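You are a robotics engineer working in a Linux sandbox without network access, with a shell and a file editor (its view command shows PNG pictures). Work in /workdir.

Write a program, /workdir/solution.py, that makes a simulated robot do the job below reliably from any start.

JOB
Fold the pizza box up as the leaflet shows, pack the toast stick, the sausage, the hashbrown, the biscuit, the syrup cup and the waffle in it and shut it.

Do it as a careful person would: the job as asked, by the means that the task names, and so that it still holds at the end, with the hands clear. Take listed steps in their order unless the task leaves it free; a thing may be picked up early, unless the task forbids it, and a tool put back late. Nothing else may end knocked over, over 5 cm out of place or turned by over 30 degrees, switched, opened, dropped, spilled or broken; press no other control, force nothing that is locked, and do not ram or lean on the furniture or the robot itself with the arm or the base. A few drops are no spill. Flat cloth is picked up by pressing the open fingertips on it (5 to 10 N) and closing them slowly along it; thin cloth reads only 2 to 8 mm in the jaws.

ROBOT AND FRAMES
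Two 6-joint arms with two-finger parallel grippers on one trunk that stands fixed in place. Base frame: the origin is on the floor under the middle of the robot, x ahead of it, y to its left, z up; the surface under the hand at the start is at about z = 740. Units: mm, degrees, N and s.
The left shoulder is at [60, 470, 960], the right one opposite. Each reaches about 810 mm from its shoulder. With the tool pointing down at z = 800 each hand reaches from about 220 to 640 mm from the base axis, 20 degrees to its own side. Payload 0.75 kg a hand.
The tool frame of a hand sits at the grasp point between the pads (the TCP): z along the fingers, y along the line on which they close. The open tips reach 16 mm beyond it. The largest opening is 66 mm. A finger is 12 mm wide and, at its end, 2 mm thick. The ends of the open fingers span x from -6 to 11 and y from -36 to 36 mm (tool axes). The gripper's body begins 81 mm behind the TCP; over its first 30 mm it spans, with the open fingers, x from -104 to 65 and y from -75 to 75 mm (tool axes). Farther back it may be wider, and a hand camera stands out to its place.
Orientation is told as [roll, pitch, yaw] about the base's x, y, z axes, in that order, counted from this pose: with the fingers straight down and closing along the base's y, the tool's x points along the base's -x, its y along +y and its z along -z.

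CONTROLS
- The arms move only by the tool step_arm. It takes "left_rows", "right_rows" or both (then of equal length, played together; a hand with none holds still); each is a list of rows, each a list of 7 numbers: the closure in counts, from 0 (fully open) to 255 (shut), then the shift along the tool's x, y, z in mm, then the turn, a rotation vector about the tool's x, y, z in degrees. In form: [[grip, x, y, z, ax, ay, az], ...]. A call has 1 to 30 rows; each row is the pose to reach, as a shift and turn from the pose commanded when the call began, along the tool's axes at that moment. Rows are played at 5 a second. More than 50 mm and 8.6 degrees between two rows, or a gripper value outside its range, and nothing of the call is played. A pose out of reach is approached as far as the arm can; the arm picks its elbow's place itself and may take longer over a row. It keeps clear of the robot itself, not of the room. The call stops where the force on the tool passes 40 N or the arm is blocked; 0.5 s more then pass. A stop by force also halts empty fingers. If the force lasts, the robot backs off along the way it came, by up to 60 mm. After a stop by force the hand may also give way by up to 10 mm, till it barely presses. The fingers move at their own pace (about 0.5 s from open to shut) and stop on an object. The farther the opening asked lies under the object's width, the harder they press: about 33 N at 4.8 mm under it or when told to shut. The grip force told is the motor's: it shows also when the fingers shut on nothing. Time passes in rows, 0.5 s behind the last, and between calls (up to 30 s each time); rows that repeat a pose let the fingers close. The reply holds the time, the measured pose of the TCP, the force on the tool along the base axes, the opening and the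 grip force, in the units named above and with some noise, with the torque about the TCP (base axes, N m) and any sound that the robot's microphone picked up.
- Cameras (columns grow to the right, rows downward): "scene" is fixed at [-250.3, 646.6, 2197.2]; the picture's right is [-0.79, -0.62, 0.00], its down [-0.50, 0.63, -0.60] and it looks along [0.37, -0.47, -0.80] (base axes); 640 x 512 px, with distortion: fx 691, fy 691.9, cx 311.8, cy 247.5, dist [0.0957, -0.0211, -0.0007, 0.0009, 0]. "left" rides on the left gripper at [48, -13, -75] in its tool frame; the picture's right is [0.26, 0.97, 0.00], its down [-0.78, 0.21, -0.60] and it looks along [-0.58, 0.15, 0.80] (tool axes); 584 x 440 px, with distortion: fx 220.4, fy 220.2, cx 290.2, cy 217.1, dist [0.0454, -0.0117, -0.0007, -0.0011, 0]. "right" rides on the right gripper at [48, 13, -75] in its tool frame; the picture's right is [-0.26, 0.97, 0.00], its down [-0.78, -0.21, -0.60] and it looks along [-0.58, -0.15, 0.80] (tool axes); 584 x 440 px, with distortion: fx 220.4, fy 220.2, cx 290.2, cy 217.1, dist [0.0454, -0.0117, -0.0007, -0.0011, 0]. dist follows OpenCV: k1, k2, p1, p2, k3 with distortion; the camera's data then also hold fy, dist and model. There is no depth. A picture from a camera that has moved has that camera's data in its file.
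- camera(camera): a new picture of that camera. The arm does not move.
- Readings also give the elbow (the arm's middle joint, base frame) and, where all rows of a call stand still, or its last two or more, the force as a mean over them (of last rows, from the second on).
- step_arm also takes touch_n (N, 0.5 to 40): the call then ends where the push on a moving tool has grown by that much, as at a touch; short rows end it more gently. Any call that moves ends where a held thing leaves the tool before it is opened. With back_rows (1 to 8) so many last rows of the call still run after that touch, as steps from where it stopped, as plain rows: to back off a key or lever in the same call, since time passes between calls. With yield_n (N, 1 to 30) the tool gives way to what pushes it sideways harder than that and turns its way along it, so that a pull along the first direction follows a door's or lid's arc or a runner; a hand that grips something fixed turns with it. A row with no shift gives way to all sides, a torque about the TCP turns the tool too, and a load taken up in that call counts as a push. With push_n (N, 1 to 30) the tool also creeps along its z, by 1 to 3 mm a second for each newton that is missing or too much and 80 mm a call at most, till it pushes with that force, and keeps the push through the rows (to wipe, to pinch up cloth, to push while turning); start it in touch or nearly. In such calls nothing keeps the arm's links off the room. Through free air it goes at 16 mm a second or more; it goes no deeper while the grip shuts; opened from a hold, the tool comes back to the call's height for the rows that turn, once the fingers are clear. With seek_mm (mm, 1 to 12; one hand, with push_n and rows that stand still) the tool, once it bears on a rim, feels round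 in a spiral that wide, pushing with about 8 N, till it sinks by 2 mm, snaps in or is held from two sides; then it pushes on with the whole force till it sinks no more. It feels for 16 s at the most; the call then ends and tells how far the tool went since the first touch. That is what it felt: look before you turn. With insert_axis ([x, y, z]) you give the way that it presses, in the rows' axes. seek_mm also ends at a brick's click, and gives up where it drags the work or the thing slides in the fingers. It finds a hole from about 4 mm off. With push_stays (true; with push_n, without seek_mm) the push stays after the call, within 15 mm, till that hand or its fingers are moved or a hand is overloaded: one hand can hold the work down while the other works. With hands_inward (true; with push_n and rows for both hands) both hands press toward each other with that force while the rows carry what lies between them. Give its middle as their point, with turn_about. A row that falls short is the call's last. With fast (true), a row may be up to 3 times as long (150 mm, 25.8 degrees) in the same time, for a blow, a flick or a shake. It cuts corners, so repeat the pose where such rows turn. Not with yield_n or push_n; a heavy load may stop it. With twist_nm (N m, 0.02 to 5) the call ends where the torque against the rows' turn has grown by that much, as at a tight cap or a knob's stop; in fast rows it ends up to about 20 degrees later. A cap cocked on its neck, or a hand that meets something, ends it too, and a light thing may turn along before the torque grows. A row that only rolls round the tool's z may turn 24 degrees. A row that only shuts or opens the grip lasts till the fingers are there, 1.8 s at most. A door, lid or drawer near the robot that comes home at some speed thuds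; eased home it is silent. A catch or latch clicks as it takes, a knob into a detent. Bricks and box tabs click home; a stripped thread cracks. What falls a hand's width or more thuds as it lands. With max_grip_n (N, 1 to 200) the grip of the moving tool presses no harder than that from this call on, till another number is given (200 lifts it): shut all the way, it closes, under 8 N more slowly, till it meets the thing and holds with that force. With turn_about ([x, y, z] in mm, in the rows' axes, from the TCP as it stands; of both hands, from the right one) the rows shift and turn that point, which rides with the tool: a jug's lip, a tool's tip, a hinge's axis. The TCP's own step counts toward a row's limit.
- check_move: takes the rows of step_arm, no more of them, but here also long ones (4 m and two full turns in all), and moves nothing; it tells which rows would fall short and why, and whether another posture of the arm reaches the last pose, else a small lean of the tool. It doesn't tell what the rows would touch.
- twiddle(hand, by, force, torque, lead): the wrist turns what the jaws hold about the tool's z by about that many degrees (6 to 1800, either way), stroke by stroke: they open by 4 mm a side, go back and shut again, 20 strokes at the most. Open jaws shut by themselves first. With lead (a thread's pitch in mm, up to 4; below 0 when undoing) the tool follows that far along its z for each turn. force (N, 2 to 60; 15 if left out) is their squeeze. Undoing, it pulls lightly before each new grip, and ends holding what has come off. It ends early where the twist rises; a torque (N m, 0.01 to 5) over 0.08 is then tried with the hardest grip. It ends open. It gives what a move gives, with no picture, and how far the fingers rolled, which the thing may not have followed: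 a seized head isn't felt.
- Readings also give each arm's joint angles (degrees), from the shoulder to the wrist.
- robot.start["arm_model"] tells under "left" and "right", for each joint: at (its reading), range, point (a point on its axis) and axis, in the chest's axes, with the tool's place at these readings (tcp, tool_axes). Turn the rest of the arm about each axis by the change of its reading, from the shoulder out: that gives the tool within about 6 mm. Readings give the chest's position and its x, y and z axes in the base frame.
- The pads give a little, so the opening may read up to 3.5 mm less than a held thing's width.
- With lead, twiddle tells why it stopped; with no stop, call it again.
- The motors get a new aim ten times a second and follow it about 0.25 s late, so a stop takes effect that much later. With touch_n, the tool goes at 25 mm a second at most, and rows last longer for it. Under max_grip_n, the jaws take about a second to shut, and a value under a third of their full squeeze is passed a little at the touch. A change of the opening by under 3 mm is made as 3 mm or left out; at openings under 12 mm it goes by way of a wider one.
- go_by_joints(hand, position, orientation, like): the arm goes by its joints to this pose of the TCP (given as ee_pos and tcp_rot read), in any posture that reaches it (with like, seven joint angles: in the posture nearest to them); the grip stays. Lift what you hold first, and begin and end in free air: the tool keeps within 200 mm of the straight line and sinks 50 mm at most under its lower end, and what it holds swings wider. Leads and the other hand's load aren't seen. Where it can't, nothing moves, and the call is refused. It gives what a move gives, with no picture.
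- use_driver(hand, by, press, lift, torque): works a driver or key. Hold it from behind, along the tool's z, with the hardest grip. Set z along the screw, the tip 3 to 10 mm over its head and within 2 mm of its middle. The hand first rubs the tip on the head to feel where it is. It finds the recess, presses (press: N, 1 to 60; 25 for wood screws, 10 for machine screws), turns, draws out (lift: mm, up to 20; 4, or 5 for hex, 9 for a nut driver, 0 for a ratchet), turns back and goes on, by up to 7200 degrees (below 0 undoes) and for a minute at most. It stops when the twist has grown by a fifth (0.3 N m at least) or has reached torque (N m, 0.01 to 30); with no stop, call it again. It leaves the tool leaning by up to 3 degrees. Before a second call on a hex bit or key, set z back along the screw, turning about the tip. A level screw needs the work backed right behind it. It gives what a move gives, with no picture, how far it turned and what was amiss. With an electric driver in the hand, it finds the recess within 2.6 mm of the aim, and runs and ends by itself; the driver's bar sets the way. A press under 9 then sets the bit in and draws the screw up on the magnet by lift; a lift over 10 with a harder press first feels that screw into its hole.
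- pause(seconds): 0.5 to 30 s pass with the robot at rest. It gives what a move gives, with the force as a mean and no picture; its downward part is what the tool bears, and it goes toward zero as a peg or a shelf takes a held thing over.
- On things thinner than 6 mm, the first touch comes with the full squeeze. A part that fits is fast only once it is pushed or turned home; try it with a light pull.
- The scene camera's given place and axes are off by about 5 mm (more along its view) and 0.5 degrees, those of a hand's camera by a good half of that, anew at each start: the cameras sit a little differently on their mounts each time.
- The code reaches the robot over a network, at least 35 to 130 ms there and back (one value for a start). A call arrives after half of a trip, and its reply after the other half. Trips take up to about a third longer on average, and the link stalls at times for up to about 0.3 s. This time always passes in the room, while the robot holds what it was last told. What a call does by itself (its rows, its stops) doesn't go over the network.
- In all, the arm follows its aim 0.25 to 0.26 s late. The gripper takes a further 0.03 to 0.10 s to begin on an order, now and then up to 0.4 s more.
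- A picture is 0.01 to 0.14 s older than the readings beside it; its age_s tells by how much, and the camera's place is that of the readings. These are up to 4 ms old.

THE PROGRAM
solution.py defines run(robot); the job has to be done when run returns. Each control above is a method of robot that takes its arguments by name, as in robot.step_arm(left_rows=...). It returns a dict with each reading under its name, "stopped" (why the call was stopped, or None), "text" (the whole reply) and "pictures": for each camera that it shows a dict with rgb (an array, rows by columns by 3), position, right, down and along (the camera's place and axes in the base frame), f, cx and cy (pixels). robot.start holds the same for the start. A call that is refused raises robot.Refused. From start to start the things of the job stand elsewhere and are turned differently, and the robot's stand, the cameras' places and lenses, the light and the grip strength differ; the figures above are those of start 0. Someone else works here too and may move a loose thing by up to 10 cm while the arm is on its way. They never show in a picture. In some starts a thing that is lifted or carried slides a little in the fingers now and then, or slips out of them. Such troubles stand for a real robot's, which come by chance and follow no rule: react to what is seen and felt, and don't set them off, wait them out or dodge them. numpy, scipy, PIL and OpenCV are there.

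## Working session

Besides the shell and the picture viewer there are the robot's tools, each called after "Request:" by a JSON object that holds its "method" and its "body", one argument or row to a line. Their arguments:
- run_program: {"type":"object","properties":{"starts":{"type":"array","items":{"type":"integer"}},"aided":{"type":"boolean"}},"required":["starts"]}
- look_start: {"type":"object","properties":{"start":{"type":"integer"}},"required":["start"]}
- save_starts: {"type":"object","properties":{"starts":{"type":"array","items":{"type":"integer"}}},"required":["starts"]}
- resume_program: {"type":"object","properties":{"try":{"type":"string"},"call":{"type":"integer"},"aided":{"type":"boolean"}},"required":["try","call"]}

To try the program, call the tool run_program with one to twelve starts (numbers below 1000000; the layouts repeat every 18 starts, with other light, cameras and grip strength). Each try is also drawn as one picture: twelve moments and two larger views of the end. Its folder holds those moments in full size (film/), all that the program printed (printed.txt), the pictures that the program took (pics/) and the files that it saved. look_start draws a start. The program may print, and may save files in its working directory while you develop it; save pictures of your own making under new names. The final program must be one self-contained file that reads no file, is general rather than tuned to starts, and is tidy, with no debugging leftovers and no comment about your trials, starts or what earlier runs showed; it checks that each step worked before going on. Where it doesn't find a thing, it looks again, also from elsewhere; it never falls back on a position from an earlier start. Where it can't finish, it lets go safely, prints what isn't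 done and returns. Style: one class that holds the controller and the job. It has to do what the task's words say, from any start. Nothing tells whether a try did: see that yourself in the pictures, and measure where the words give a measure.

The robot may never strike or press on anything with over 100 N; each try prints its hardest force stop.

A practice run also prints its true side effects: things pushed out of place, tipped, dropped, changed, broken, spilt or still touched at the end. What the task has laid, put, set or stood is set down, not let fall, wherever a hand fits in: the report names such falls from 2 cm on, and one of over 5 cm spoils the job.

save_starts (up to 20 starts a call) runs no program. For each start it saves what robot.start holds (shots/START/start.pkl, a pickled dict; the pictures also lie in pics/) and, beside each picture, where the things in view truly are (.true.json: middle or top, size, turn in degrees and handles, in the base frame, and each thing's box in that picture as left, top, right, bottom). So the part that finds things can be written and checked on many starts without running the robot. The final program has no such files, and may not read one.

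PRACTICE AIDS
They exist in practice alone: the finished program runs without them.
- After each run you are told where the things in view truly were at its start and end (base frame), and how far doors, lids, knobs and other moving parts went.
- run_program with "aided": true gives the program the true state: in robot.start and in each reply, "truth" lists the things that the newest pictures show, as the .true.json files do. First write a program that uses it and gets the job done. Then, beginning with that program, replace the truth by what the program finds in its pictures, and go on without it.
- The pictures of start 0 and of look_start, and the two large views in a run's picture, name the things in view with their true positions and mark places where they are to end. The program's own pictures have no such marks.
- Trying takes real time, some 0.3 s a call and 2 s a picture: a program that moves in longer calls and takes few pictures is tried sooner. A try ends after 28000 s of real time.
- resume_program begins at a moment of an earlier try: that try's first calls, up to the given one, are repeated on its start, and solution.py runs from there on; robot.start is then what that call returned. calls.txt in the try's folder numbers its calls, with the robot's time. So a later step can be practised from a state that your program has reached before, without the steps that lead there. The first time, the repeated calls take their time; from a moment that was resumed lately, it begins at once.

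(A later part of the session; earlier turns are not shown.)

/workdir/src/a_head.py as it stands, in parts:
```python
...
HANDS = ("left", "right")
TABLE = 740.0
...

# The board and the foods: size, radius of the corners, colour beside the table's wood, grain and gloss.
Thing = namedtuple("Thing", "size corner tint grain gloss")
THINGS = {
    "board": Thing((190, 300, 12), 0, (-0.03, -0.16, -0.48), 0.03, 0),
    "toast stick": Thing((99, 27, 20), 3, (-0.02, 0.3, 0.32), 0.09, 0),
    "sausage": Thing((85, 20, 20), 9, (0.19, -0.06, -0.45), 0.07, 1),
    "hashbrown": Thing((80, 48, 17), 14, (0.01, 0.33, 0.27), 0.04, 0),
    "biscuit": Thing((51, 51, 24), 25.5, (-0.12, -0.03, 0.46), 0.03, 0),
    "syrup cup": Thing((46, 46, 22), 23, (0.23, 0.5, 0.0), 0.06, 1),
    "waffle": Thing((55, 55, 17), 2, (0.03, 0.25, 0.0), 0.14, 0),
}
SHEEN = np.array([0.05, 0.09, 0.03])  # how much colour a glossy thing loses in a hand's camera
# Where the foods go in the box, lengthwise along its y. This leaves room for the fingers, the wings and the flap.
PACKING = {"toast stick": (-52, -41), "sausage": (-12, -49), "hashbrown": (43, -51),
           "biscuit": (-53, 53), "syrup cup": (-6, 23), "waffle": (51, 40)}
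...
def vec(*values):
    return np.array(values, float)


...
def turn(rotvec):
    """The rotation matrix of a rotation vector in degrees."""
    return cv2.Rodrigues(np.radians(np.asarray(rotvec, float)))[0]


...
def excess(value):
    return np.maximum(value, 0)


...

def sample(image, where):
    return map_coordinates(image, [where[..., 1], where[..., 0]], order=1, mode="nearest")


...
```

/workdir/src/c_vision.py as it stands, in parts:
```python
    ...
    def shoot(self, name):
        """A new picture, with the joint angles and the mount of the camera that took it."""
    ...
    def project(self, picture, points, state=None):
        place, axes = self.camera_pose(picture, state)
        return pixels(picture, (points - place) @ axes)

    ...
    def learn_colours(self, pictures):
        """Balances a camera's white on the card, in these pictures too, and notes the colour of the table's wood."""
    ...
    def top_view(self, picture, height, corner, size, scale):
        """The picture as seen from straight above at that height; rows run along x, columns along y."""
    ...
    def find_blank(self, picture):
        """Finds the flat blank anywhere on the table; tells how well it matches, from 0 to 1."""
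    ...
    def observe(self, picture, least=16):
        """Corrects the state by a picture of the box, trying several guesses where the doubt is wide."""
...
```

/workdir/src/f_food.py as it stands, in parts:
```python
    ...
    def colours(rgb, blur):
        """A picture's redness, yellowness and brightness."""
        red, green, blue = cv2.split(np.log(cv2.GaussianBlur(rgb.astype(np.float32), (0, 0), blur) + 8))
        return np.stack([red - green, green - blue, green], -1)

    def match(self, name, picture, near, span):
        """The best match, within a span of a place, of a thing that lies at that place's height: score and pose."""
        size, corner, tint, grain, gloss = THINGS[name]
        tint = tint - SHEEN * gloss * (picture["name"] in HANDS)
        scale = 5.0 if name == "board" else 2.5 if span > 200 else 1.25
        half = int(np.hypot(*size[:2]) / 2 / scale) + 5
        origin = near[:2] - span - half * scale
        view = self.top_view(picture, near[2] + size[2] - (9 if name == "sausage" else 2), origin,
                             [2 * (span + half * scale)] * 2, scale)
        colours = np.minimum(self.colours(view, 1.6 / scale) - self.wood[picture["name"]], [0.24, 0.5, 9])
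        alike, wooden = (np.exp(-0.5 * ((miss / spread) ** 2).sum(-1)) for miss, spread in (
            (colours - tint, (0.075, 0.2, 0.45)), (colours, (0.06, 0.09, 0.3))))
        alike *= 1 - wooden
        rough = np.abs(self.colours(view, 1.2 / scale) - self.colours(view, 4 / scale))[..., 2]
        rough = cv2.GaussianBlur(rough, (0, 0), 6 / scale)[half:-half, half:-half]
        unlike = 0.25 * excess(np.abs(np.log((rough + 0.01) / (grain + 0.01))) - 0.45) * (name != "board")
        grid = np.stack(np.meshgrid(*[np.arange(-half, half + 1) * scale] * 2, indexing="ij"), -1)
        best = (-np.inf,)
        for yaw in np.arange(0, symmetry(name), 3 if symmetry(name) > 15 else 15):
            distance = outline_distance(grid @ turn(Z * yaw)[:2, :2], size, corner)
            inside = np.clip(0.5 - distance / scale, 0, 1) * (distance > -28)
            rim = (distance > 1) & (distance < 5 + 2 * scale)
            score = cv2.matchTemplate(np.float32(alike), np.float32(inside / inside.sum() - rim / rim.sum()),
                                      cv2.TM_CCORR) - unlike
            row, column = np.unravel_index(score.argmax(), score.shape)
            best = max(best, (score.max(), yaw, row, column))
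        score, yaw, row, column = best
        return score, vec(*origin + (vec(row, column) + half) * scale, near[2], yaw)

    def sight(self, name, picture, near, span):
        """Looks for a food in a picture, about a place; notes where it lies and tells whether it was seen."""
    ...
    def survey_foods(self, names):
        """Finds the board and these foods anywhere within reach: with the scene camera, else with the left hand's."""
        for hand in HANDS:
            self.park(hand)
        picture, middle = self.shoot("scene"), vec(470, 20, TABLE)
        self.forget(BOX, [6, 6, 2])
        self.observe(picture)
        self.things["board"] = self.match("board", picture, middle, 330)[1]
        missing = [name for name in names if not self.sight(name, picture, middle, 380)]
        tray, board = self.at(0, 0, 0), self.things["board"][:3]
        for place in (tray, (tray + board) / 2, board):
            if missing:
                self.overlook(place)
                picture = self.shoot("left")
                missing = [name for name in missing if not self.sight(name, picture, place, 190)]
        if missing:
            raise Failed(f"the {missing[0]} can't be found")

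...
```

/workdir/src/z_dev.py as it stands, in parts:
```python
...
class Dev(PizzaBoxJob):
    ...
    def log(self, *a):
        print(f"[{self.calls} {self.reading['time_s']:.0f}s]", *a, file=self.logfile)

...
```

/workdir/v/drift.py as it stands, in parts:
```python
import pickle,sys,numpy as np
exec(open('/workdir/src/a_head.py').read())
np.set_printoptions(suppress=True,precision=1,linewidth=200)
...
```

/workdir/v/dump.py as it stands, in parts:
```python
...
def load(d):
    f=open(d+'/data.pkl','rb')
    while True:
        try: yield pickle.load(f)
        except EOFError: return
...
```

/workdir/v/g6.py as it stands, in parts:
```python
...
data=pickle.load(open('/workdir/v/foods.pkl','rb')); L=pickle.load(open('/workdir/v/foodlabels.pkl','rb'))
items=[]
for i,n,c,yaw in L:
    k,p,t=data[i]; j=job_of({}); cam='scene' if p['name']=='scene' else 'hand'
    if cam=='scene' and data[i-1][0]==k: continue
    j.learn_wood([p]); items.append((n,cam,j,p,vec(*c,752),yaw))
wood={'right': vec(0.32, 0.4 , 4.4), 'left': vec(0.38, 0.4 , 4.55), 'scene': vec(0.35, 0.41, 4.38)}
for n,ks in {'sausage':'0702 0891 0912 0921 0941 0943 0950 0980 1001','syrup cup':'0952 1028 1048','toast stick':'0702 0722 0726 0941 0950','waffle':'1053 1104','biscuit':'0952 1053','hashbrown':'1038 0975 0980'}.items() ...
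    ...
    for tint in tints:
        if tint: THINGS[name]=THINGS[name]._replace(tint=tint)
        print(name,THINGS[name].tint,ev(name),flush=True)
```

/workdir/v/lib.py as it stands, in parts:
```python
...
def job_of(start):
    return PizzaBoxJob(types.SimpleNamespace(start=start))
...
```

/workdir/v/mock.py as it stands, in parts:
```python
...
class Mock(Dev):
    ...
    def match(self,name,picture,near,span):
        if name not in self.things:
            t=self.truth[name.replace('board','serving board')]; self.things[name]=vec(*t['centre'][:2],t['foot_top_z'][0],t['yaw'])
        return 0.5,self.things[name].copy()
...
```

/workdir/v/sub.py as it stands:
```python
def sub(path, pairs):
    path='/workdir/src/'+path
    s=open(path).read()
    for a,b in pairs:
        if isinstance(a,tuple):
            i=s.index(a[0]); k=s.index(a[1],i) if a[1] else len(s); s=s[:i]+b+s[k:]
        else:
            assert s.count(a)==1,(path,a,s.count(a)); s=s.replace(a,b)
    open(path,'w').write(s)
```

```bash
cd /workdir; cat src/z_dev.py exp/common.py exp/full.py v/lib.py v/t4.py lg2.sh
```

```text
import pickle, traceback, time
PEEK = True
np.set_printoptions(suppress=True, precision=1, linewidth=220)
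NAMES = {"pizza box front wall": "front", "pizza box wall top": "top", "pizza box inner wall": "inner",
         "pizza box back wall": "back", "pizza box lid": "lid", "pizza box lid flap": "flap"}
for a_, b_ in (("left", "far"), ("right", "near")):
    NAMES.update({f"pizza box {a_} side": b_, f"pizza box {a_} front ear": b_ + " front ear",
                  f"pizza box {a_} back ear": b_ + " back ear", f"pizza box {a_} lid wing": b_ + " wing"})
SHORT = {n: "".join(w[0] for w in n.split()).upper() if " " in n else n for n in CREASES}


def overlay(job, picture, path):
    im = picture["rgb"].copy()
    k = 2
    im = cv2.resize(im, None, fx=k, fy=k, interpolation=cv2.INTER_CUBIC)
    eye, axes = job.camera_pose(picture)
    pts = job.edge_points(job.state, EDGE_PLACE + Z * 1.5)
    ah = (pts - eye) @ axes
    ok = (np.hypot(ah[:, 0], ah[:, 1]) < 1.9 * ah[:, 2]) & ~job.hidden(eye, pts, job.state)
    for u in job.project(picture, pts)[ok]:
        if np.abs(u).max() < 2000:
            cv2.circle(im, tuple(np.round((u + .5) * k - .5).astype(int)), 1, (255, 0, 0), -1)
    cv2.imwrite(path, im[..., ::-1])


class Dev(PizzaBoxJob):
    def __init__(self, robot, resume=None):
        super().__init__(robot)
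        self.calls, self.truth, self.shots = 0, {}, 0
        if resume:
            marks = [pickle.load(open(path, "rb")) for path in resume]
            self.__dict__.update(min(marks, key=lambda m: abs(m["reading"]["time_s"] - robot.start.get("time_s", 0))
                                     + np.abs(vec(*m["reading"]["right_ee_pos"]) - robot.start.get("right_ee_pos", 0)).sum()))
            self.reading = robot.start if "left_ee_pos" in robot.start else self.reading
        self.robot = robot
        self.take_truth(robot.start)
        self.logfile = open("log.txt", "w", buffering=1)

    def take_truth(self, reply):
        for t in reply.get("truth", []):
            self.truth[t["name"]] = dict(t, call=self.calls)

    def log(self, *a):
        print(f"[{self.calls} {self.reading['time_s']:.0f}s]", *a, file=self.logfile)

    def call(self, control, **arguments):
        reply = super().call(control, **arguments)
        self.calls += 1
        self.take_truth(reply)
        if control == "step_arm":
            self.datafile = getattr(self, "datafile", None) or open("data.pkl", "wb")
            pickle.dump(({k: v for k, v in reply.items() if k.startswith(("left", "right", "time"))}, arguments, dict(self.command),
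                         dict(self.aim), dict(self.force), dict(self.trend), self.state[:12].copy()), self.datafile); self.datafile.flush()
        extra = [l for l in reply["text"].split("\n") if not l.startswith(("left", "right", "chest", "time", "taken", "stops so far"))]
        if extra:
            self.log("NOTE", extra)
        return reply

    def shoot(self, name):
        picture = super().shoot(name)
        self.shots += 1
        self.last_picture = picture
        pickle.dump((picture, self.state.copy(), self.covariance.copy(), self.camera_shift, dict(self.truth), self.calls),
                    open(f"shot{self.calls:04d}.pkl", "wb"))
        return picture

    def mark(self, name):
        d = {k: v for k, v in self.__dict__.items() if k not in ("robot", "logfile", "datafile", "send", "hook", "last_picture", "outside_")}
        pickle.dump(d, open(f"mark_{name}.pkl", "wb"))
        self.log("MARK", name, "call", self.calls)

    def hook(self, *a):
        pass

    def angles(self):
        return {NAMES[n]: t["now"] for n, t in self.truth.items() if n in NAMES and t["call"] == self.calls}

    def true_box(self):
        t = self.truth["pizza box"]
        return vec(*t["centre"][:2], wrap(t["yaw"] - 180))

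    def tell(self, label, hand="right"):
        p, r = self.pose(hand)
        t = self.truth.get("pizza box")
        self.log(label, "tip", self.local(p), "err", self.local(p) - self.local(forward(hand, self.aim[hand])[0]),
                 "w", self.reading[hand + "_width"], "gf", self.reading[hand + "_gripper_force"],
                 "F", vec(*self.reading[hand + "_contact_force"]) @ turn(Z * self.state[BOX][2]),
                 "box", t and (*map(int, t["centre"]), int(wrap(t["yaw"] - 180)), t["tilt"]),
                 " ".join(f"{SHORT[n]}={a:.0f}" for n, a in self.angles().items() if abs(a) > 0.7))

    def peek(self, label, camera="right"):
        if PEEK and not self.angles():
            self.snap(camera, label.replace(" ", "_"))
        self.tell(label)

    def sync(self, camera="scene"):
        """dev: take box pose and folds from the truth"""
        if camera: self.shoot(camera)
        a = self.angles()
        for n, v in a.items():
            self.state[FOLD[n]] = v
        s = self.state.copy(); s[BOX] = self.true_box()
        self.state[BOX] = s[BOX] + vec(0, -3, -0.6)
        self.log("sync", self.state[BOX], {SHORT[n]: round(v) for n, v in a.items() if abs(v) > 1})

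    def observe(self, picture, *a, **k):
        if getattr(self, "cheat", False):
            for n, t in self.truth.items():
                if n in NAMES:
                    i = FOLD[NAMES[n]]
                    self.state[i] = t["now"]; self.covariance[i, :] = self.covariance[:, i] = 0; self.covariance[i, i] = 0.5
        return super().observe(picture, *a, **k)

    def seen(self, picture, fit):
        keep, self.state = self.state, fit.state
        overlay(self, picture, f"ov_{self.calls:04d}_look.png")
        sd = np.sqrt(np.diag(fit.covariance))
        self.log("look", picture["name"], f"{fit.right}/{fit.wrong}", "d", self.state[BOX] - self.true_box() if self.truth else self.state[BOX],
                 " ".join(f"{SHORT[n]}={self.state[FOLD[n]]:.0f}~{sd[FOLD[n]]:.0f}/{self.angles().get(n, np.nan):.0f}" for n in CREASES
                          if sd[FOLD[n]] > 5 or np.sqrt(self.covariance[FOLD[n], FOLD[n]]) > 5 or abs(self.angles().get(n, self.state[FOLD[n]]) - self.state[FOLD[n]]) > 3))
        self.state = keep

    def spotted(self, name, picture, score, pose):
        t = self.truth.get(name)
        self.log("spot", name, picture["name"], f"{score:.2f}", "at", self.local(pose[:3]), int(wrap(pose[3] - self.state[BOX][2], 180)),
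                 *(("err", pose[:2] - t["centre"][:2], round(pose[2] - t["foot_top_z"][0], 1), int(wrap(pose[3] - t["yaw"], symmetry(name))), "tilt", t["tilt"], "" if t["call"] == self.calls else "old") if t else ()))

    def snap(self, camera, name=None):
        picture = self.shoot(camera)
        keep = self.state.copy()
        for n, a in self.angles().items():
            self.state[FOLD[n]] = a
        overlay(self, picture, f"ov_{self.calls:04d}_{name or camera}.png")
        self.state = keep
        return picture


def run(robot):
    job = Dev(robot, RESUME)
    try:
        experiment(job)
    except Exception:
        job.log(traceback.format_exc())
        print(traceback.format_exc()[-120:])
    job.mark("end")


def slow(j, every=1):
    """dev: log every few rows"""
    def send(batch, send=j.send):
        n = send(batch[:every])
        h = next(iter(batch[0]))
        p, r = j.pose(h); w = j.reading[h + "_width"]; t = j.truth["pizza box"]
        j.log("   row", j.local(p - r[:, 1] * w / 2), j.local(p + r[:, 1] * w / 2), "w", w, "cmd %.1f" % batch[n - 1][h][2], "gf", j.reading[h + "_gripper_force"],
              "F", vec(*j.reading[h + "_contact_force"]) @ turn(Z * j.state[BOX][2]), t["centre"], t["tilt"],
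              " ".join(f"{SHORT[n]}={a:.0f}" for n, a in j.angles().items() if abs(a) > 0.7))
        return n
    j.send = send
def experiment(j):
    j.run()
import glob,pickle,sys,json,types
exec(''.join(open(f).read()+'\n' for f in sorted(glob.glob('/workdir/src/[a-x]_*.py'))))
np.set_printoptions(suppress=True, precision=2, linewidth=200)
def job_of(start):
    return PizzaBoxJob(types.SimpleNamespace(start=start))
def shot(run, k=0):
    f=sorted(glob.glob(f'/workdir/runs/{run}/shot*.pkl'))[k] if isinstance(k,int) else f'/workdir/runs/{run}/shot{k}.pkl'
    pic,state,cov,shift,truth,calls=pickle.load(open(f,'rb'))
    j=job_of({}); j.state,j.covariance,j.camera_shift=state,cov,shift
    return j,pic,truth
def truth_of(k):
    d=json.load(open(glob.glob(f'/workdir/shots/{k}/pics/*scene.true.json')[0]))
    return {t['name']:t for t in (d if isinstance(d,list) else d['things'])}
exec(open('/workdir/v/g5.py').read().split("if __name__")[0])
tiles=[]
for k in eval(sys.argv[1]):
    j=layout(k)
    st=pickle.load(open(f'/workdir/shots/{k}/start.pkl','rb')); p=dict(st['pictures']['scene'],name='scene')
    fs=[d for d in sorted(glob.glob('/workdir/runs/0[67]*')) if int(d.split('start')[1])%18==k and '068' in d]
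    if fs: p=pickle.load(open(sorted(glob.glob(fs[0]+'/shot*.pkl'))[0],'rb'))[0]
    v=j.top_view(p,TABLE,MAP_CORNER,MAP_SIZE,MAP_STEP/2)[...,::-1].copy()
    r=cv2.resize(np.float32(j.room),None,fx=2,fy=2)
    v[np.abs(r)<2]=(0,255,0)
    v=v[::-1,::-1].copy(); cv2.putText(v,f'{k} {bool(fs)}',(5,20),0,0.7,(255,255,255)); tiles.append(v)
cv2.imwrite('v/a.png',np.vstack(tiles))
#!/bin/bash
# lg2.sh rundir from [to] [drop-pattern] [width]
grep -v '^ ' /workdir/runs/$1/log.txt | awk -F'[[ ]' -v a=${2:-0} -v b=${3:-9999} '$2>=a && $2<=b' | sed -E "s/ +/ /g; s/\[ /[/g; s/ \]/]/g; s/, 74[12],/,/; s/, 0\)/)/; s/the commanded pose.*//; s/^\[([0-9]+) [0-9]+s\]/\1/; s/, /,/g; s/ box / /; s/ (${4:-NBE|FBE|FW|NW|flap})=[0-9]+//g; s/ tip \[[^]]*\]//" | cut -c1-${5:-170}
grep -A40 Traceback /workdir/runs/$1/log.txt | grep -E 'line|Error|Failed' | tail -5 | cut -c1-150
```

```bash
cd /workdir; cat > v/g9.py <<'E'
exec(open('/workdir/v/lib.py').read())
res={}
for d in sorted(glob.glob('/workdir/runs/074_start*')):
    fs=sorted(glob.glob(d+'/shot*.pkl'))
    pic,state,cov,shift,truth,calls=pickle.load(open(fs[0],'rb'))
    j=job_of({}); 
    j.find_blank(pic); j.learn_colours([pic]); 
    j.seen=lambda *a:None; j.spotted=lambda *a:None
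    j.observe(pic)
    middle=vec(470,20,TABLE)
    s,b=j.match('board',pic,middle,330); j.things['board']=b
    tb=[t for n,t in truth.items() if 'board' in n][0]
    line=f"{d[-3:]} wood {j.wood['scene']} board {s:.2f} e {np.linalg.norm(b[:2]-tb['centre'][:2]):.0f} "
    for n in PACKING:
        s,p=j.match(n,pic,vec(470,20,752),380)
        riv=max(j.match(o,pic,p,25)[0] for o in PACKING if o!=n)
        e=np.linalg.norm(p[:2]-truth[n]['centre'][:2])
        line+=f"| {n[:4]} {s:.2f}/{riv:.2f} e{e:.0f} "
    print(line,flush=True)
E
python3 v/g9.py
```

```text
198 wood [0.4  0.46 4.46] board 0.36 e 12 | toas 0.63/0.29 e11 | saus 0.54/0.02 e13 | hash 0.75/0.35 e10 | bisc 0.68/0.03 e8 | syru 0.57/0.14 e8 | waff 0.40/0.19 e8 
199 wood [0.36 0.39 4.49] board 0.45 e 4 | toas 0.63/0.33 e6 | saus 0.57/0.10 e6 | hash 0.73/0.30 e3 | bisc 0.71/0.08 e4 | syru 0.19/0.18 e874 | waff 0.22/0.64 e214 
200 wood [0.39 0.4  4.41] board 0.12 e 36 | toas 0.34/0.16 e7 | saus 0.32/0.03 e3 | hash 0.43/0.25 e6 | bisc 0.66/0.12 e6 | syru 0.04/0.35 e242 | waff 0.54/0.18 e6 Traceback (most recent call last):
  File "/workdir/v/g9.py", line 12, in <module>
    tb=[t for n,t in truth.items() if 'board' in n][0]
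       ~~~~~~~~~~~~~~~~~~~~~~~~~~~~~~~~~~~~~~~~~~~~^^^
IndexError: list index out of range
```

```bash
cd /workdir; cat v/g5.py | head -40; cat v/mockall.py; cat v/mock.py | head -120
```

```text
exec(open('/workdir/v/lib.py').read())
import time
ARR={'toast stick':(0,-115,2),'sausage':(-10,-55,-3),'hashbrown':(-45,25,88),'biscuit':(45,25,0),'syrup cup':(-45,120,0),'waffle':(45,112,3)}
PizzaBoxJob.log=lambda *a:None
def layout(k):
    st=pickle.load(open(f'/workdir/shots/{k}/start.pkl','rb')); j=job_of(st); t={}
    for f in glob.glob(f'/workdir/shots/{k}/pics/*.true.json'):
        d=json.load(open(f)); t.update({x['name']:x for x in (d if isinstance(d,list) else d['things'])})
    if 'serving board' in t: b=t['serving board']; c,yaw=vec(*b['centre']),b['yaw']
    else:
        n=next(n for n in ARR if n in t); yaw=t[n]['yaw']-ARR[n][2]; c=vec(*t[n]['centre'])-turn(Z*yaw)@vec(*ARR[n][:2],0)
    j.things={n:vec(*(c+turn(Z*yaw)@vec(*a[:2],0))[:2],752,yaw+a[2]) for n,a in ARR.items()}; j.things['board']=vec(*c[:2],740,yaw)
    p=dict(st['pictures']['scene'],name='scene'); j.find_blank(p)
    fs=[d for d in sorted(glob.glob('/workdir/runs/068_*')) if int(d[-3:])%18==k]
    if fs:
        p=pickle.load(open(sorted(glob.glob(fs[0]+'/shot*.pkl'))[0],'rb'))[0]; j.map_table([p])
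    else:
        j.map_table([p]); edge=int(np.median([np.argmax(j.support[:,i]>0) for i in range(130,170)]))
        g=np.stack(np.meshgrid(*[MAP_CORNER[i]+np.arange(0,MAP_SIZE[i],MAP_STEP) for i in (0,1)],indexing='ij'),-1)
        bd=outline_distance((g-c[:2])@turn(Z*yaw)[:2,:2],(190,300),0)<0
        left=(g[...,1]>-120)&(g[...,0]<edge*5+410)
        j.room=depth_map(((j.room>0)|left)&~bd); j.support=depth_map(((j.support>0)|left&(g[...,0]>edge*5))&~bd)
    j.covariance[:]=np.eye(STATE_SIZE)*0.1
    for h in HANDS: j.aim[h]=inverse(h,PARKED[h],DOWN)
    j.pose=lambda h:(PARKED[h],DOWN)
    return j
if __name__=='__main__':
  if sys.argv[1]=='B': PACKING.update({"toast stick": (-30, -52), "sausage": (-35, -11), "hashbrown": (-36, 44),"biscuit": (54, -60), "syrup cup": (50, -4), "waffle": (44, 53)})
  for k in eval(sys.argv[2]):
    j=layout(k); t0=time.time()
    for n in CREASES: j.state[FOLD[n]]=0 if n in('back','lid') else 65 if n=='flap' else 90
    for _ in range(3): j.state[BOX]=j.best_place([j.back_cost])[0]
    j.state[FOLD['back']],j.state[FOLD['lid']]=35,30
    out=[]
    waiting=list(PACKING)
    for _ in range(20):
        if not waiting: break
        try: pl=j.next_transfer(waiting)
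        except Failed as e: out.append('FAIL'+str(e)); break
        n=pl.name; j.things[n]=pl.goal; done=np.array_equal(pl.goal,j.slot(n))
"""Dry run of the whole job on the saved layouts. usage: mockall.py '[layouts]'"""
import sys,os,types,pickle,random,io,contextlib
os.makedirs('/tmp/mock',exist_ok=True)
src=open('/workdir/v/mock.py').read()
exec(open('/workdir/v/g5.py').read().split("if __name__")[0]); layout_=layout
LAY={k:layout(k) for k in eval(sys.argv[1])}
os.chdir('/tmp/mock')
exec(open('/workdir/solution.py').read())
exec(src[src.index('class Mock'):src.index('m=pickle.load')])
class M(Mock):
    def survey_right(self): pass
    def mark(self,n): self.log('MARK',n); self.notes.append((n,self.state[BOX].copy()))
    def latch_front(self,*a): self.clicks=2; super().latch_front(*a)
    def sight(self,*a): return True
    def pack(self): pickle.dump(self.state,open(f'state{k}.pkl','wb')) if len(sys.argv)>2 else super().pack()
    def shift(self,*a): self.shifts+=1; super().shift(*a)
    def match(self,name,*a): return 0.5,self.things[name].copy()
    def log(self,*a):
        super().log(*a)
        if a[0] in('front','pin tray','wing','shut','RETRY','plan'): self.out.append(a)
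for k,l in LAY.items():
    random.seed(k)
    st=pickle.load(open(f'/workdir/shots/{k}/start.pkl','rb'))
    j=M(types.SimpleNamespace(start=st,Refused=KeyboardInterrupt)); j.logfile=open(f'log{k}.txt','w',buffering=1); j.notes=[]; j.out=[]; j.shifts=0
    j.state,j.room,j.support,j.things=l.state,l.room,l.support,l.things; j.truth={}
    for h in HANDS: j.anchor(h)
    j.play({h:j.track(h,[(PARKED[h],DOWN)],45) for h in HANDS})
    try: j.run()
    except Exception: print(traceback.format_exc()[-300:])
    def d(n,y):
        b=dict(j.notes).get(n)
        return '-' if b is None else f"{b.astype(int)} {np.linalg.norm(b[:2]+turn(Z*b[2])[:2,1]*y-SHOULDER['left'][:2]):.0f}"
    print(k,'t',int(j.reading['time_s']),'shifts',j.shifts,'front',d('ready',101),'back',d('stage7',101),
          *[f"{a[0]}:{' '.join(str(round(x)) if isinstance(x,float) and x<1e9 else str(x) for x in a[1:])}" for a in j.out if a[0] in ('shut','RETRY')][:3],'|',*[f"{a[2][:2]}{a[3][0].upper()}{a[1]}" for a in j.out if a[0]=='plan'],flush=True)
"""Dry run of solution.py: ideal arms, no pictures. usage: mock.py mark.pkl [seed]"""
import sys,os,types,pickle,random
os.makedirs('/tmp/mock',exist_ok=True)
mark=os.path.abspath(sys.argv[1]); os.chdir('/tmp/mock')
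random.seed(int(sys.argv[2]) if len(sys.argv)>2 else 0)
exec(open('/workdir/solution.py').read())
class Mock(Dev):
    def call(self, control, **a):
        r=dict(self.reading,stopped=None,text=''); self.calls+=1
        for h in HANDS:
            if control=='step_arm' and h+'_rows' in a:
                rows=a[h+'_rows']; assert 1<=len(rows)<=30
                r['time_s']+=0.2*len(rows)+0.5
                q=self.aim[h]-self.state[JOINTS[h]]; tip,tool=forward(h,q)
                r[h+'_ee_pos']=list(tip-tool@TIP); r[h+'_tcp_rot']=list(to_rpy(tool)); r[h+'_joint angles']=list(np.insert(q,2,0))
                r[h+'_contact_force']=list(-self.force[h])
                w=OPEN*(1-rows[-1][0]/255)
                r[h+'_width']=min(OPEN,max(w+(9 if 28<w<58 and random.random()<0.9 else 0),2.5))
        if control=='pause': r['time_s']+=a['seconds']
        self.reading=r; return r
    def look(self,camera='right',least=0): self.covariance=np.diag(np.minimum(np.diag(self.covariance),1))
    def peek(self,*a): pass
    def tell(self,*a): pass
    def angles(self): return {}
    def snap(self,*a): pass
    def get_ready(self): pass
    def sync(self,*a): pass
    def survey_left(self): pass
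    def shoot(self,name): return dict(name=name)
    def observe(self,p,*a): self.look()
    def spotted(self,*a): pass
    def match(self,name,picture,near,span):
        if name not in self.things:
            t=self.truth[name.replace('board','serving board')]; self.things[name]=vec(*t['centre'][:2],t['foot_top_z'][0],t['yaw'])
        return 0.5,self.things[name].copy()
    def sight(self,name,picture,near,span):
        self.match(name,picture,near,span); return True
    def grip(self,hand,width,rows=1):
        super().grip(hand,width,rows)
        if self.squeeze==4 and width==0: self.reading[hand+'_width']=self.food_width
    def pick_up(self,plan):
        self.food_width=THINGS[plan.name].size[1]; return super().pick_up(plan)
m=pickle.load(open(mark,'rb'))
j=Mock(types.SimpleNamespace(start=m['reading']),[mark])
try: experiment(j)
except Exception: print(traceback.format_exc()[-900:])
print('calls',j.calls,'time',round(j.reading['time_s']))
```

```bash
cd /workdir; cat > v/g9.py <<'E'
exec(open('/workdir/v/lib.py').read())
tiles=[]
for d in sorted(glob.glob('/workdir/runs/074_start*')):
    fs=sorted(glob.glob(d+'/shot*.pkl'))
    pic,state,cov,shift,truth,calls=pickle.load(open(fs[0],'rb'))
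    j=job_of({}); 
    j.find_blank(pic); j.learn_colours([pic]); 
    j.seen=lambda *a:None; j.spotted=lambda *a:None
    j.observe(pic)
    middle=vec(470,20,TABLE)
    s,b=j.match('board',pic,middle,330); j.things['board']=b
    tb=[t for n,t in truth.items() if 'board' in n]
    line=f"{d[-3:]} wood {j.wood['scene']} board {s:.2f} e {np.linalg.norm(b[:2]-tb[0]['centre'][:2]) if tb else np.nan:.0f} "
    for n in PACKING:
        s,p=j.match(n,pic,vec(470,20,752),380)
        riv=max(j.match(o,pic,p,25)[0] for o in PACKING if o!=n)
        e=np.linalg.norm(p[:2]-truth[n]['centre'][:2]) if n in truth else np.nan
        line+=f"| {n[:4]} {s:.2f}/{riv:.2f} e{e:.0f} "
    print(line,flush=True)
    v=j.top_view(pic,755,vec(150,-250),(600,750),2.0)[::-1,::-1,::-1].copy(); cv2.putText(v,d[-3:],(5,20),0,0.7,(255,255,255)); tiles.append(v)
cv2.imwrite('v/a.png',np.vstack([np.hstack(tiles[i:i+4]) for i in (0,4,8)]))
E
python3 v/g9.py
```

```text
198 wood [0.4  0.46 4.46] board 0.36 e 12 | toas 0.63/0.29 e11 | saus 0.54/0.02 e13 | hash 0.75/0.35 e10 | bisc 0.68/0.03 e8 | syru 0.57/0.14 e8 | waff 0.40/0.19 e8 
199 wood [0.36 0.39 4.49] board 0.45 e 4 | toas 0.63/0.33 e6 | saus 0.57/0.10 e6 | hash 0.73/0.30 e3 | bisc 0.71/0.08 e4 | syru 0.19/0.18 e874 | waff 0.22/0.64 e214 
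200 wood [0.39 0.4  4.41] board 0.12 e 36 | toas 0.34/0.16 e7 | saus 0.32/0.03 e3 | hash 0.43/0.25 e6 | bisc 0.66/0.12 e6 | syru 0.04/0.35 e242 | waff 0.54/0.18 e6 
202 wood [0.43 0.5  4.35] board 0.38 e nan | toas 0.54/0.29 e6 | saus 0.39/0.05 e4 | hash 0.69/0.28 e6 | bisc 0.74/0.08 e4 | syru 0.54/0.15 e2 | waff 0.51/0.32 e8 
203 wood [0.37 0.43 4.35] board 0.39 e 11 | toas 0.60/0.27 e13 | saus 0.71/0.05 e13 | hash 0.79/0.34 e12 | bisc 0.75/0.05 e12 | syru 0.59/0.08 e12 | waff 0.51/0.24 e10 
204 wood [0.38 0.43 4.46] board 0.41 e 18 | toas 0.59/0.29 e14 | saus 0.36/0.08 e14 | hash 0.79/0.31 e14 | bisc 0.76/0.05 e17 | syru 0.56/0.16 e13 | waff 0.49/0.19 e12 
205 wood [0.39 0.44 4.41] board 0.40 e 2 | toas 0.64/0.34 e10 | saus 0.49/0.09 e14 | hash 0.66/0.29 e10 | bisc 0.72/0.06 e7 | syru 0.63/0.08 e9 | waff 0.46/0.26 e4 
206 wood [0.42 0.5  4.35] board 0.54 e 18 | toas 0.62/0.33 e16 | saus 0.49/0.09 e14 | hash 0.79/0.35 e18 | bisc 0.76/0.04 e18 | syru 0.57/0.12 e22 | waff 0.41/0.32 e15 
207 wood [0.38 0.46 4.52] board 0.42 e 20 | toas 0.57/0.31 e19 | saus 0.41/0.15 e17 | hash 0.75/0.36 e18 | bisc 0.76/0.03 e18 | syru 0.57/0.13 e18 | waff 0.26/0.13 e14 
209 wood [0.37 0.42 4.51] board 0.44 e 3 | toas 0.66/0.37 e5 | saus 0.58/0.04 e6 | hash 0.75/0.27 e4 | bisc 0.77/0.06 e2 | syru 0.57/0.09 e3 | waff 0.55/0.39 e3 
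211 wood [0.39 0.44 4.66] board 0.49 e 9 | toas 0.65/0.32 e12 | saus 0.64/0.09 e13 | hash 0.81/0.33 e10 | bisc 0.79/0.05 e8 | syru 0.54/0.12 e11 | waff 0.51/0.26 e8 
214 wood [0.37 0.41 4.67] board 0.25 e 9 | toas 0.64/0.38 e7 | saus 0.30/0.12 e4 | hash 0.67/0.23 e5 | bisc 0.62/0.06 e6 | syru 0.56/0.08 e6 | waff 0.44/0.15 e6 
```

View /workdir/v/a.png

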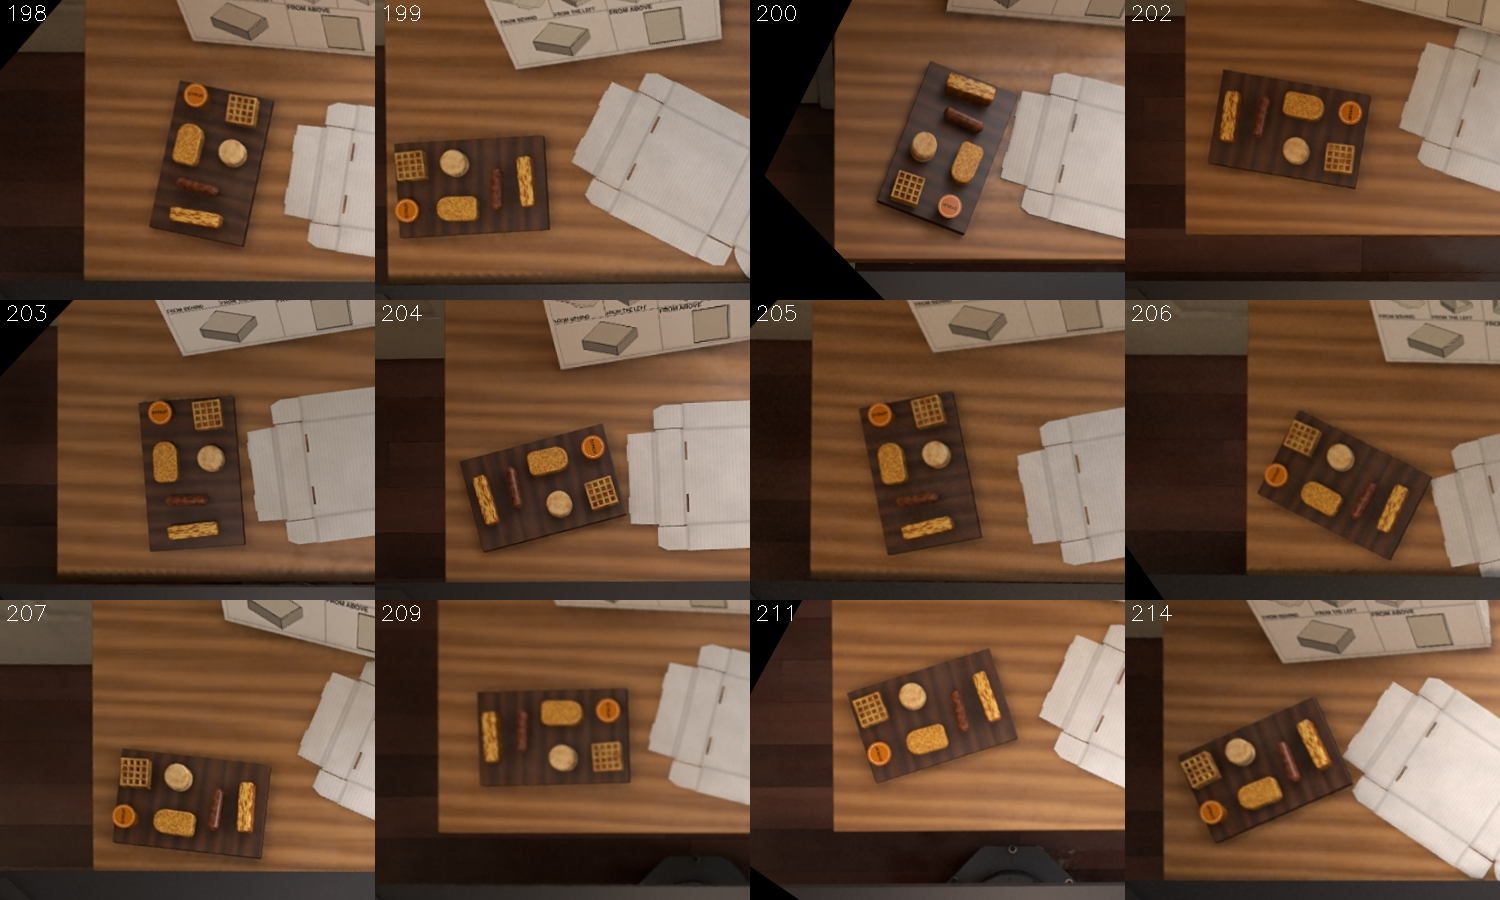

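```bash
cd /workdir; cat > v/g10.py <<'E'
exec(open('/workdir/v/lib.py').read())
for d in sorted(glob.glob('/workdir/runs/074_start*'))+sorted(glob.glob('/workdir/runs/068_start*')):
    fs=sorted(glob.glob(d+'/shot*.pkl'))
    pic,state,cov,shift,truth,calls=pickle.load(open(fs[0],'rb'))
    j=job_of({}); 
    j.find_blank(pic); j.learn_colours([pic]); 
    j.seen=lambda *a:None; j.spotted=lambda *a:None
    j.observe(pic)
    C=j.colours(pic['rgb'],0.8)-j.wood['scene']
    line=d[-3:]
    s,b=j.match('board',pic,vec(470,60,740),360)
    pts=np.array([b[:3]+Z*12+turn(Z*b[3])@vec(x,y,0) for x in np.linspace(-60,60,9) for y in np.linspace(-110,110,15)])
    u=np.int32(j.project(pic,pts)); c=C[u[:,1],u[:,0]]; c=c[c[:,2]<np.percentile(c[:,2],60)]
    line+=f" board {np.median(c,0)}"
    for n in ('syrup cup','waffle','sausage'):
        if n not in truth: continue
        s,p=j.match(n,pic,vec(*truth[n]['centre'][:2],752),25)
        pts=np.array([p[:3]+Z*(THINGS[n].size[2]-2)+turn(Z*p[3])@vec(x*THINGS[n].size[0],y*THINGS[n].size[1],0) for x in np.linspace(-.3,.3,7) for y in np.linspace(-.3,.3,7)])
        u=np.int32(j.project(pic,pts)+.5); line+=f" {n[:4]} {s:.2f} {np.median(C[u[:,1],u[:,0]],0)}"
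    print(line)
E
python3 v/g10.py
```

```text
198 board [-0.01 -0.19 -0.66] syru 0.56 [0.22 0.86 0.05] waff 0.39 [-0.    0.18  0.09] saus 0.51 [ 0.23 -0.   -0.56]
199 board [ 0.01 -0.12 -0.63] syru 0.52 [0.26 1.19 0.06] waff 0.39 [0.03 0.3  0.01] saus 0.52 [ 0.19  0.   -0.45]
200 board [-0.14 -0.29 -0.34] syru 0.01 [0.1  0.01 0.3 ] waff 0.54 [0.02 0.24 0.07] saus 0.32 [ 0.14 -0.05 -0.43]
202 board [ 0.01 -0.15 -0.63] syru 0.55 [0.24 0.89 0.08] waff 0.50 [0.02 0.21 0.15] saus 0.34 [ 0.17 -0.1  -0.43]
203 board [-0.03 -0.22 -0.51] syru 0.56 [0.26 1.05 0.05] waff 0.49 [0.03 0.24 0.09] saus 0.72 [ 0.2  -0.01 -0.46]
204 board [-0.02 -0.21 -0.65] syru 0.56 [0.23 0.75 0.09] waff 0.50 [0.02 0.2  0.12] saus 0.35 [ 0.16 -0.11 -0.44]
205 board [ 0.01 -0.15 -0.65] syru 0.60 [ 0.26  1.14 -0.01] waff 0.43 [0.03 0.25 0.02] saus 0.45 [ 0.21  0.03 -0.54]
206 board [-0.02 -0.19 -0.59] syru 0.55 [0.24 1.11 0.07] waff 0.38 [0.02 0.26 0.09] saus 0.47 [ 0.14 -0.12 -0.4 ]
207 board [ 0.   -0.16 -0.74] syru 0.55 [ 0.23  0.99 -0.02] waff 0.26 [ 0.01  0.22 -0.03] saus 0.45 [ 0.1  -0.07 -0.66]
209 board [ 0.   -0.16 -0.65] syru 0.57 [0.24 1.04 0.06] waff 0.52 [0.01 0.22 0.11] saus 0.51 [ 0.18 -0.08 -0.48]
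211 board [-0.03 -0.21 -0.59] syru 0.53 [0.23 1.02 0.05] waff 0.48 [0.   0.25 0.08] saus 0.64 [ 0.19 -0.06 -0.44]
214 board [ 0.03 -0.14 -0.91] syru 0.54 [ 0.26  0.97 -0.19] waff 0.39 [ 0.03  0.25 -0.15] saus 0.30 [ 0.1  -0.06 -0.91]
100 board [ 0.01 -0.15 -0.75] syru 0.61 [ 0.26  0.9  -0.02] waff 0.46 [0.04 0.25 0.  ] saus 0.45 [ 0.23  0.02 -0.58]
101 board [ 0.02 -0.13 -0.68] syru 0.52 [ 0.23  0.96 -0.04] waff 0.51 [0.01 0.22 0.02] saus 0.40 [ 0.22 -0.02 -0.31]
102 board [ 0.01 -0.15 -0.86] syru 0.58 [ 0.27  1.02 -0.24] waff 0.45 [ 0.03  0.24 -0.16] saus 0.56 [ 0.16 -0.06 -0.54]
103 board [-0.05 -0.2  -0.56] syru 0.62 [0.26 0.99 0.01] waff 0.59 [0.03 0.28 0.05] saus 0.56 [ 0.19 -0.05 -0.46]
104 board [-0.02 -0.21 -0.67] syru 0.61 [ 0.26  0.89 -0.01] waff 0.42 [ 0.04  0.23 -0.  ] saus 0.57 [ 0.12 -0.15 -0.38]
105 board [ 0.03 -0.11 -0.78] syru 0.59 [ 0.25  1.02 -0.02] waff 0.44 [ 0.03  0.28 -0.03] saus 0.44 [ 0.22  0.03 -0.65]
106 board [ 0.01 -0.15 -0.59] syru 0.51 [0.25 0.91 0.11] waff 0.38 [0.02 0.26 0.13] saus 0.47 [ 0.18 -0.05 -0.51]
107 board [ 0.05 -0.12 -0.85] syru 0.47 [ 0.26  0.83 -0.31] waff 0.38 [ 0.04  0.26 -0.28] saus 0.43 [ 0.21 -0.04 -0.73]
108 board [ 0.02 -0.18 -0.77] syru 0.57 [ 0.25  0.72 -0.08] waff 0.40 [ 0.04  0.26 -0.01] saus 0.47 [ 0.24  0.03 -0.62]
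110 board [ 0.02 -0.15 -0.67] syru 0.53 [0.25 0.99 0.05] waff 0.44 [0.01 0.25 0.1 ] saus 0.46 [ 0.24  0.05 -0.59]
112 board [ 0.02 -0.13 -0.66] syru 0.42 [0.19 1.06 0.24] waff 0.44 [0.01 0.27 0.05] saus 0.42 [ 0.2  -0.02 -0.51]
116 board [-0.04 -0.22 -0.51] syru 0.53 [0.24 1.01 0.09] waff 0.42 [0.01 0.22 0.12] saus 0.48 [ 0.16 -0.11 -0.3 ]
```

```bash
cd /workdir; cp -r src src_old12; sed -i 's/j.learn_wood(\[p\])/learn_wood(j,p)/' v/g6.py
python3 - <<'E'
s=open('/workdir/v/g6.py').read()
s=s.replace("items=[]\n","""items=[]
def learn_wood(j,p):
    c=j.colours(p['rgb'],1.5); w=(c[...,0]>0.25)&(c[...,1]>0.3)&(c[...,2]>np.log(50)); j.wood[p['name']]=np.median(c[w],0)
""",1)
s=s.replace("wood={'right': vec(0.32, 0.4 , 4.4), 'left': vec(0.38, 0.4 , 4.55), 'scene': vec(0.35, 0.41, 4.38)}","wood={'right': vec(0.33, 0.41 , 4.4), 'left': vec(0.38, 0.41 , 4.55), 'scene': vec(0.35, 0.41, 4.38)}")
open('/workdir/v/g6.py','w').write(s)
E
time python3 v/g6.py "{'syrup cup':[None],'sausage':[None]}"
python3 - <<'E'
exec(open('/workdir/v/sub.py').read())
sub('a_head.py',[
('"board": Thing((190, 300, 12), 0, (-0.03, -0.16, -0.48), 0.03, 0),','"board": Thing((190, 300, 12), 0, (0.01, -0.15, -0.68), 0.03, (0, 0.12, 0.3)),'),
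('(-0.02, 0.3, 0.32), 0.09, 0)','(-0.02, 0.3, 0.32), 0.09, (0,))'),
('(0.19, -0.06, -0.45), 0.07, 1)','(0.21, -0.03, -0.55), 0.07, (0, 0.12))'),
('(0.01, 0.33, 0.27), 0.04, 0)','(0.01, 0.33, 0.27), 0.04, (0,))'),
('(-0.12, -0.03, 0.46), 0.03, 0)','(-0.12, -0.03, 0.46), 0.03, (0,))'),
('(0.23, 0.5, 0.0), 0.06, 1)','(0.25, 1.0, 0.0), 0.06, (0, 0.2, 0.6))'),
('(0.03, 0.25, 0.0), 0.14, 0)','(0.03, 0.25, 0.0), 0.14, (0,))'),
("SHEEN = np.array([0.05, 0.09, 0.03])  # how much colour a glossy thing loses in a hand's camera\n",""),
("colour beside the table's wood, grain and gloss.","colour beside the table's wood, grain, and how much\n# white light they may mirror."),
('"size corner tint grain gloss"','"size corner tint grain glares"'),
('''def sample(image, where):''','''def glazed(tint, wood, glare):
    """How a tint looks when that share of the wood's brightness is mirrored in it."""
    redness, yellowness, brightness = wood + tint
    light = excess(np.exp(brightness + vec(redness, 0, -yellowness)) - 8) ** 2.2 + glare * (np.exp(wood[2]) - 8) ** 2.2
    red, green, blue = np.log(light ** (1 / 2.2) + 8)
    return vec(red - green, green - blue, green) - wood


def sample(image, where):'''),
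])
sub('f_food.py',[
('''        size, corner, tint, grain, gloss = THINGS[name]
        tint = tint - SHEEN * gloss * (picture["name"] in HANDS)
''','''        (size, corner, tint, grain, glares), wood = THINGS[name], self.wood[picture["name"]]
'''),
('''        colours = np.minimum(self.colours(view, 1.6 / scale) - self.wood[picture["name"]], [0.24, 0.5, 9])
        alike, wooden = (np.exp(-0.5 * ((miss / spread) ** 2).sum(-1)) for miss, spread in (
            (colours - tint, (0.075, 0.2, 0.45)), (colours, (0.06, 0.09, 0.3))))
        alike *= 1 - wooden
''','''        colours = np.minimum(self.colours(view, 1.6 / scale) - wood, VIVID)

        def likeness(colour, spread):
            return np.exp(-0.5 * (((colours - np.minimum(colour, VIVID)) / spread) ** 2).sum(-1))

        alike = (np.max([likeness(glazed(tint, wood, glare), (0.075, 0.2, 0.45)) for glare in glares], 0)
                 * (1 - likeness(0, (0.06, 0.09, 0.3))))
'''),
('picture, middle = self.shoot("scene"), vec(470, 20, TABLE)','picture, middle = self.shoot("scene"), vec(470, 60, TABLE)'),
('self.match("board", picture, middle, 330)','self.match("board", picture, middle, 370)'),
('self.sight(name, picture, middle, 380)','self.sight(name, picture, middle, 450)'),
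])
sub('a_head.py',[("# Where the foods go in the box","VIVID = np.array([0.24, 0.5, 9])  # stronger tints than these count alike\n# Where the foods go in the box")])
E
time python3 v/g6.py "{'syrup cup':[None],'sausage':[None]}"
sed -i 's/vec(470,20,TABLE)/vec(470,60,TABLE)/; s/middle,330/middle,370/; s/vec(470,20,752),380/vec(470,60,752),450/' v/g9.py; python3 v/g9.py
```

```text
syrup cup (0.23, 0.5, 0.0) hand 12 s 0.20 0.50 false 0.00 e 2 5 lead 0.07 | near 3 s 0.42 0.45 false 0.00 e 7 8 lead 0.29 | scene 12 s 0.42 0.59 false 0.00 e 2 4 lead 0.25
sausage (0.19, -0.06, -0.45) hand 22 s 0.29 0.41 false 0.13 e 2 8 lead 0.21 | near 9 s 0.36 0.42 false 0.13 e 5 8 lead 0.20 | scene 12 s 0.34 0.49 false 0.19 e 2 5 lead 0.25
syrup cup (0.25, 1.0, 0.0) hand 12 s 0.18 0.58 false 0.15 e 1 8 lead 0.05 | near 3 s 0.43 0.50 false 0.00 e 7 8 lead 0.35 | scene 12 s 0.29 0.59 false 0.11 e 1 8 lead 0.12
sausage (0.21, -0.03, -0.55) hand 22 s 0.35 0.57 false 0.29 e 2 5 lead 0.22 | near 9 s 0.44 0.52 false 0.21 e 4 8 lead 0.26 | scene 12 s 0.27 0.41 false 0.32 e 2 105 lead -0.02
198 wood [0.4  0.46 4.46] board 0.46 e 12 | toas 0.63/0.29 e11 | saus 0.39/0.09 e10 | hash 0.75/0.35 e10 | bisc 0.68/0.14 e8 | syru 0.51/0.15 e9 | waff 0.40/0.19 e8 
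199 wood [0.36 0.39 4.49] board 0.49 e 4 | toas 0.63/0.33 e6 | saus 0.39/0.11 e6 | hash 0.73/0.30 e3 | bisc 0.71/0.12 e4 | syru 0.48/0.17 e5 | waff 0.40/0.27 e4 
200 wood [0.39 0.4  4.41] board 0.34 e 14 | toas 0.34/0.16 e7 | saus 0.46/0.08 e5 | hash 0.43/0.25 e6 | bisc 0.66/0.12 e6 | syru 0.52/0.08 e5 | waff 0.54/0.18 e6 
202 wood [0.43 0.5  4.35] board 0.46 e nan | toas 0.54/0.29 e6 | saus 0.38/0.10 e6 | hash 0.69/0.28 e6 | bisc 0.74/0.11 e4 | syru 0.52/0.15 e8 | waff 0.51/0.32 e8 
203 wood [0.37 0.43 4.35] board 0.49 e 11 | toas 0.60/0.27 e13 | saus 0.59/0.11 e13 | hash 0.79/0.34 e12 | bisc 0.75/0.11 e12 | syru 0.59/0.19 e15 | waff 0.51/0.24 e10 
204 wood [0.38 0.43 4.46] board 0.48 e 13 | toas 0.59/0.29 e14 | saus 0.39/0.09 e16 | hash 0.79/0.31 e14 | bisc 0.76/0.10 e17 | syru 0.60/0.16 e14 | waff 0.49/0.19 e12 
205 wood [0.39 0.44 4.41] board 0.47 e 6 | toas 0.64/0.34 e10 | saus 0.32/0.09 e12 | hash 0.66/0.29 e10 | bisc 0.72/0.15 e7 | syru 0.58/0.17 e10 | waff 0.46/0.26 e4 
206 wood [0.42 0.5  4.35] board 0.55 e 18 | toas 0.62/0.33 e16 | saus 0.47/0.16 e17 | hash 0.79/0.35 e18 | bisc 0.76/0.12 e18 | syru 0.50/0.15 e19 | waff 0.41/0.32 e15 
207 wood [0.38 0.46 4.52] board 0.47 e 20 | toas 0.57/0.31 e19 | saus 0.34/0.15 e19 | hash 0.75/0.36 e18 | bisc 0.76/0.18 e18 | syru 0.52/0.13 e17 | waff 0.26/0.13 e14 
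209 wood [0.37 0.42 4.51] board 0.49 e 3 | toas 0.66/0.37 e5 | saus 0.43/0.09 e4 | hash 0.75/0.27 e4 | bisc 0.77/0.09 e2 | syru 0.56/0.14 e3 | waff 0.55/0.39 e3 
211 wood [0.39 0.44 4.66] board 0.50 e 13 | toas 0.65/0.32 e12 | saus 0.59/0.12 e10 | hash 0.81/0.33 e10 | bisc 0.79/0.12 e8 | syru 0.56/0.15 e11 | waff 0.51/0.26 e8 
214 wood [0.37 0.41 4.67] board 0.37 e 9 | toas 0.64/0.38 e7 | saus 0.32/0.11 e7 | hash 0.67/0.23 e5 | bisc 0.62/0.13 e6 | syru 0.59/0.11 e7 | waff 0.44/0.15 e6 
real	0m44.964s
user	0m44.157s
sys	0m1.002s

real	0m43.481s
user	0m42.724s
sys	0m0.949s
```

```bash
cd /workdir; python3 - <<'E'
s=open('/workdir/v/g6.py').read()
s=s.replace("_replace(tint=tint)","_replace(tint=tint[0],glares=tint[1])").replace("print(name,THINGS[name].tint,","print(name,THINGS[name].tint,THINGS[name].glares,")
open('/workdir/v/g6.py','w').write(s)
E
python3 v/g6.py "{'sausage':[((0.19,-0.06,-0.45),(0,)),((0.17,-0.1,-0.47),(0,)),((0.21,-0.03,-0.5),(0,0.05))]}" &
python3 v/g6.py "{'sausage':[((0.23,-0.03,-0.5),(0,0.09)),((0.2,-0.06,-0.45),(0,0.07)),((0.18,-0.08,-0.42),(0,))]}"; wait
```

```text
sausage (0.19, -0.06, -0.45) (0,) hand 22 s 0.23 0.47 false 0.09 e 1 3 lead 0.14 | near 9 s 0.22 0.26 false 0.03 e 3 8 lead -0.08 | scene 12 s 0.34 0.49 false 0.19 e 2 5 lead 0.25
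sausage (0.23, -0.03, -0.5) (0, 0.09) hand 22 s 0.36 0.59 false 0.10 e 1 3 lead 0.28 | near 9 s 0.31 0.38 false 0.09 e 3 8 lead 0.10 | scene 12 s 0.39 0.52 false 0.20 e 2 4 lead 0.30
sausage (0.17, -0.1, -0.47) (0,) hand 22 s 0.26 0.46 false 0.11 e 1 6 lead 0.17 | near 9 s 0.29 0.32 false 0.06 e 3 8 lead 0.08 | scene 12 s 0.24 0.41 false 0.23 e 4 13 lead 0.13
sausage (0.2, -0.06, -0.45) (0, 0.07) hand 22 s 0.34 0.57 false 0.11 e 1 4 lead 0.26 | near 9 s 0.33 0.40 false 0.10 e 5 8 lead 0.11 | scene 12 s 0.29 0.47 false 0.24 e 2 5 lead 0.20
sausage (0.21, -0.03, -0.5) (0, 0.05) hand 22 s 0.33 0.58 false 0.11 e 1 3 lead 0.24 | near 9 s 0.30 0.35 false 0.06 e 3 8 lead 0.08 | scene 12 s 0.38 0.52 false 0.22 e 2 4 lead 0.29
sausage (0.18, -0.08, -0.42) (0,) hand 22 s 0.24 0.46 false 0.09 e 1 3 lead 0.16 | near 9 s 0.24 0.27 false 0.04 e 3 8 lead -0.05 | scene 12 s 0.28 0.46 false 0.19 e 3 6 lead 0.17
```

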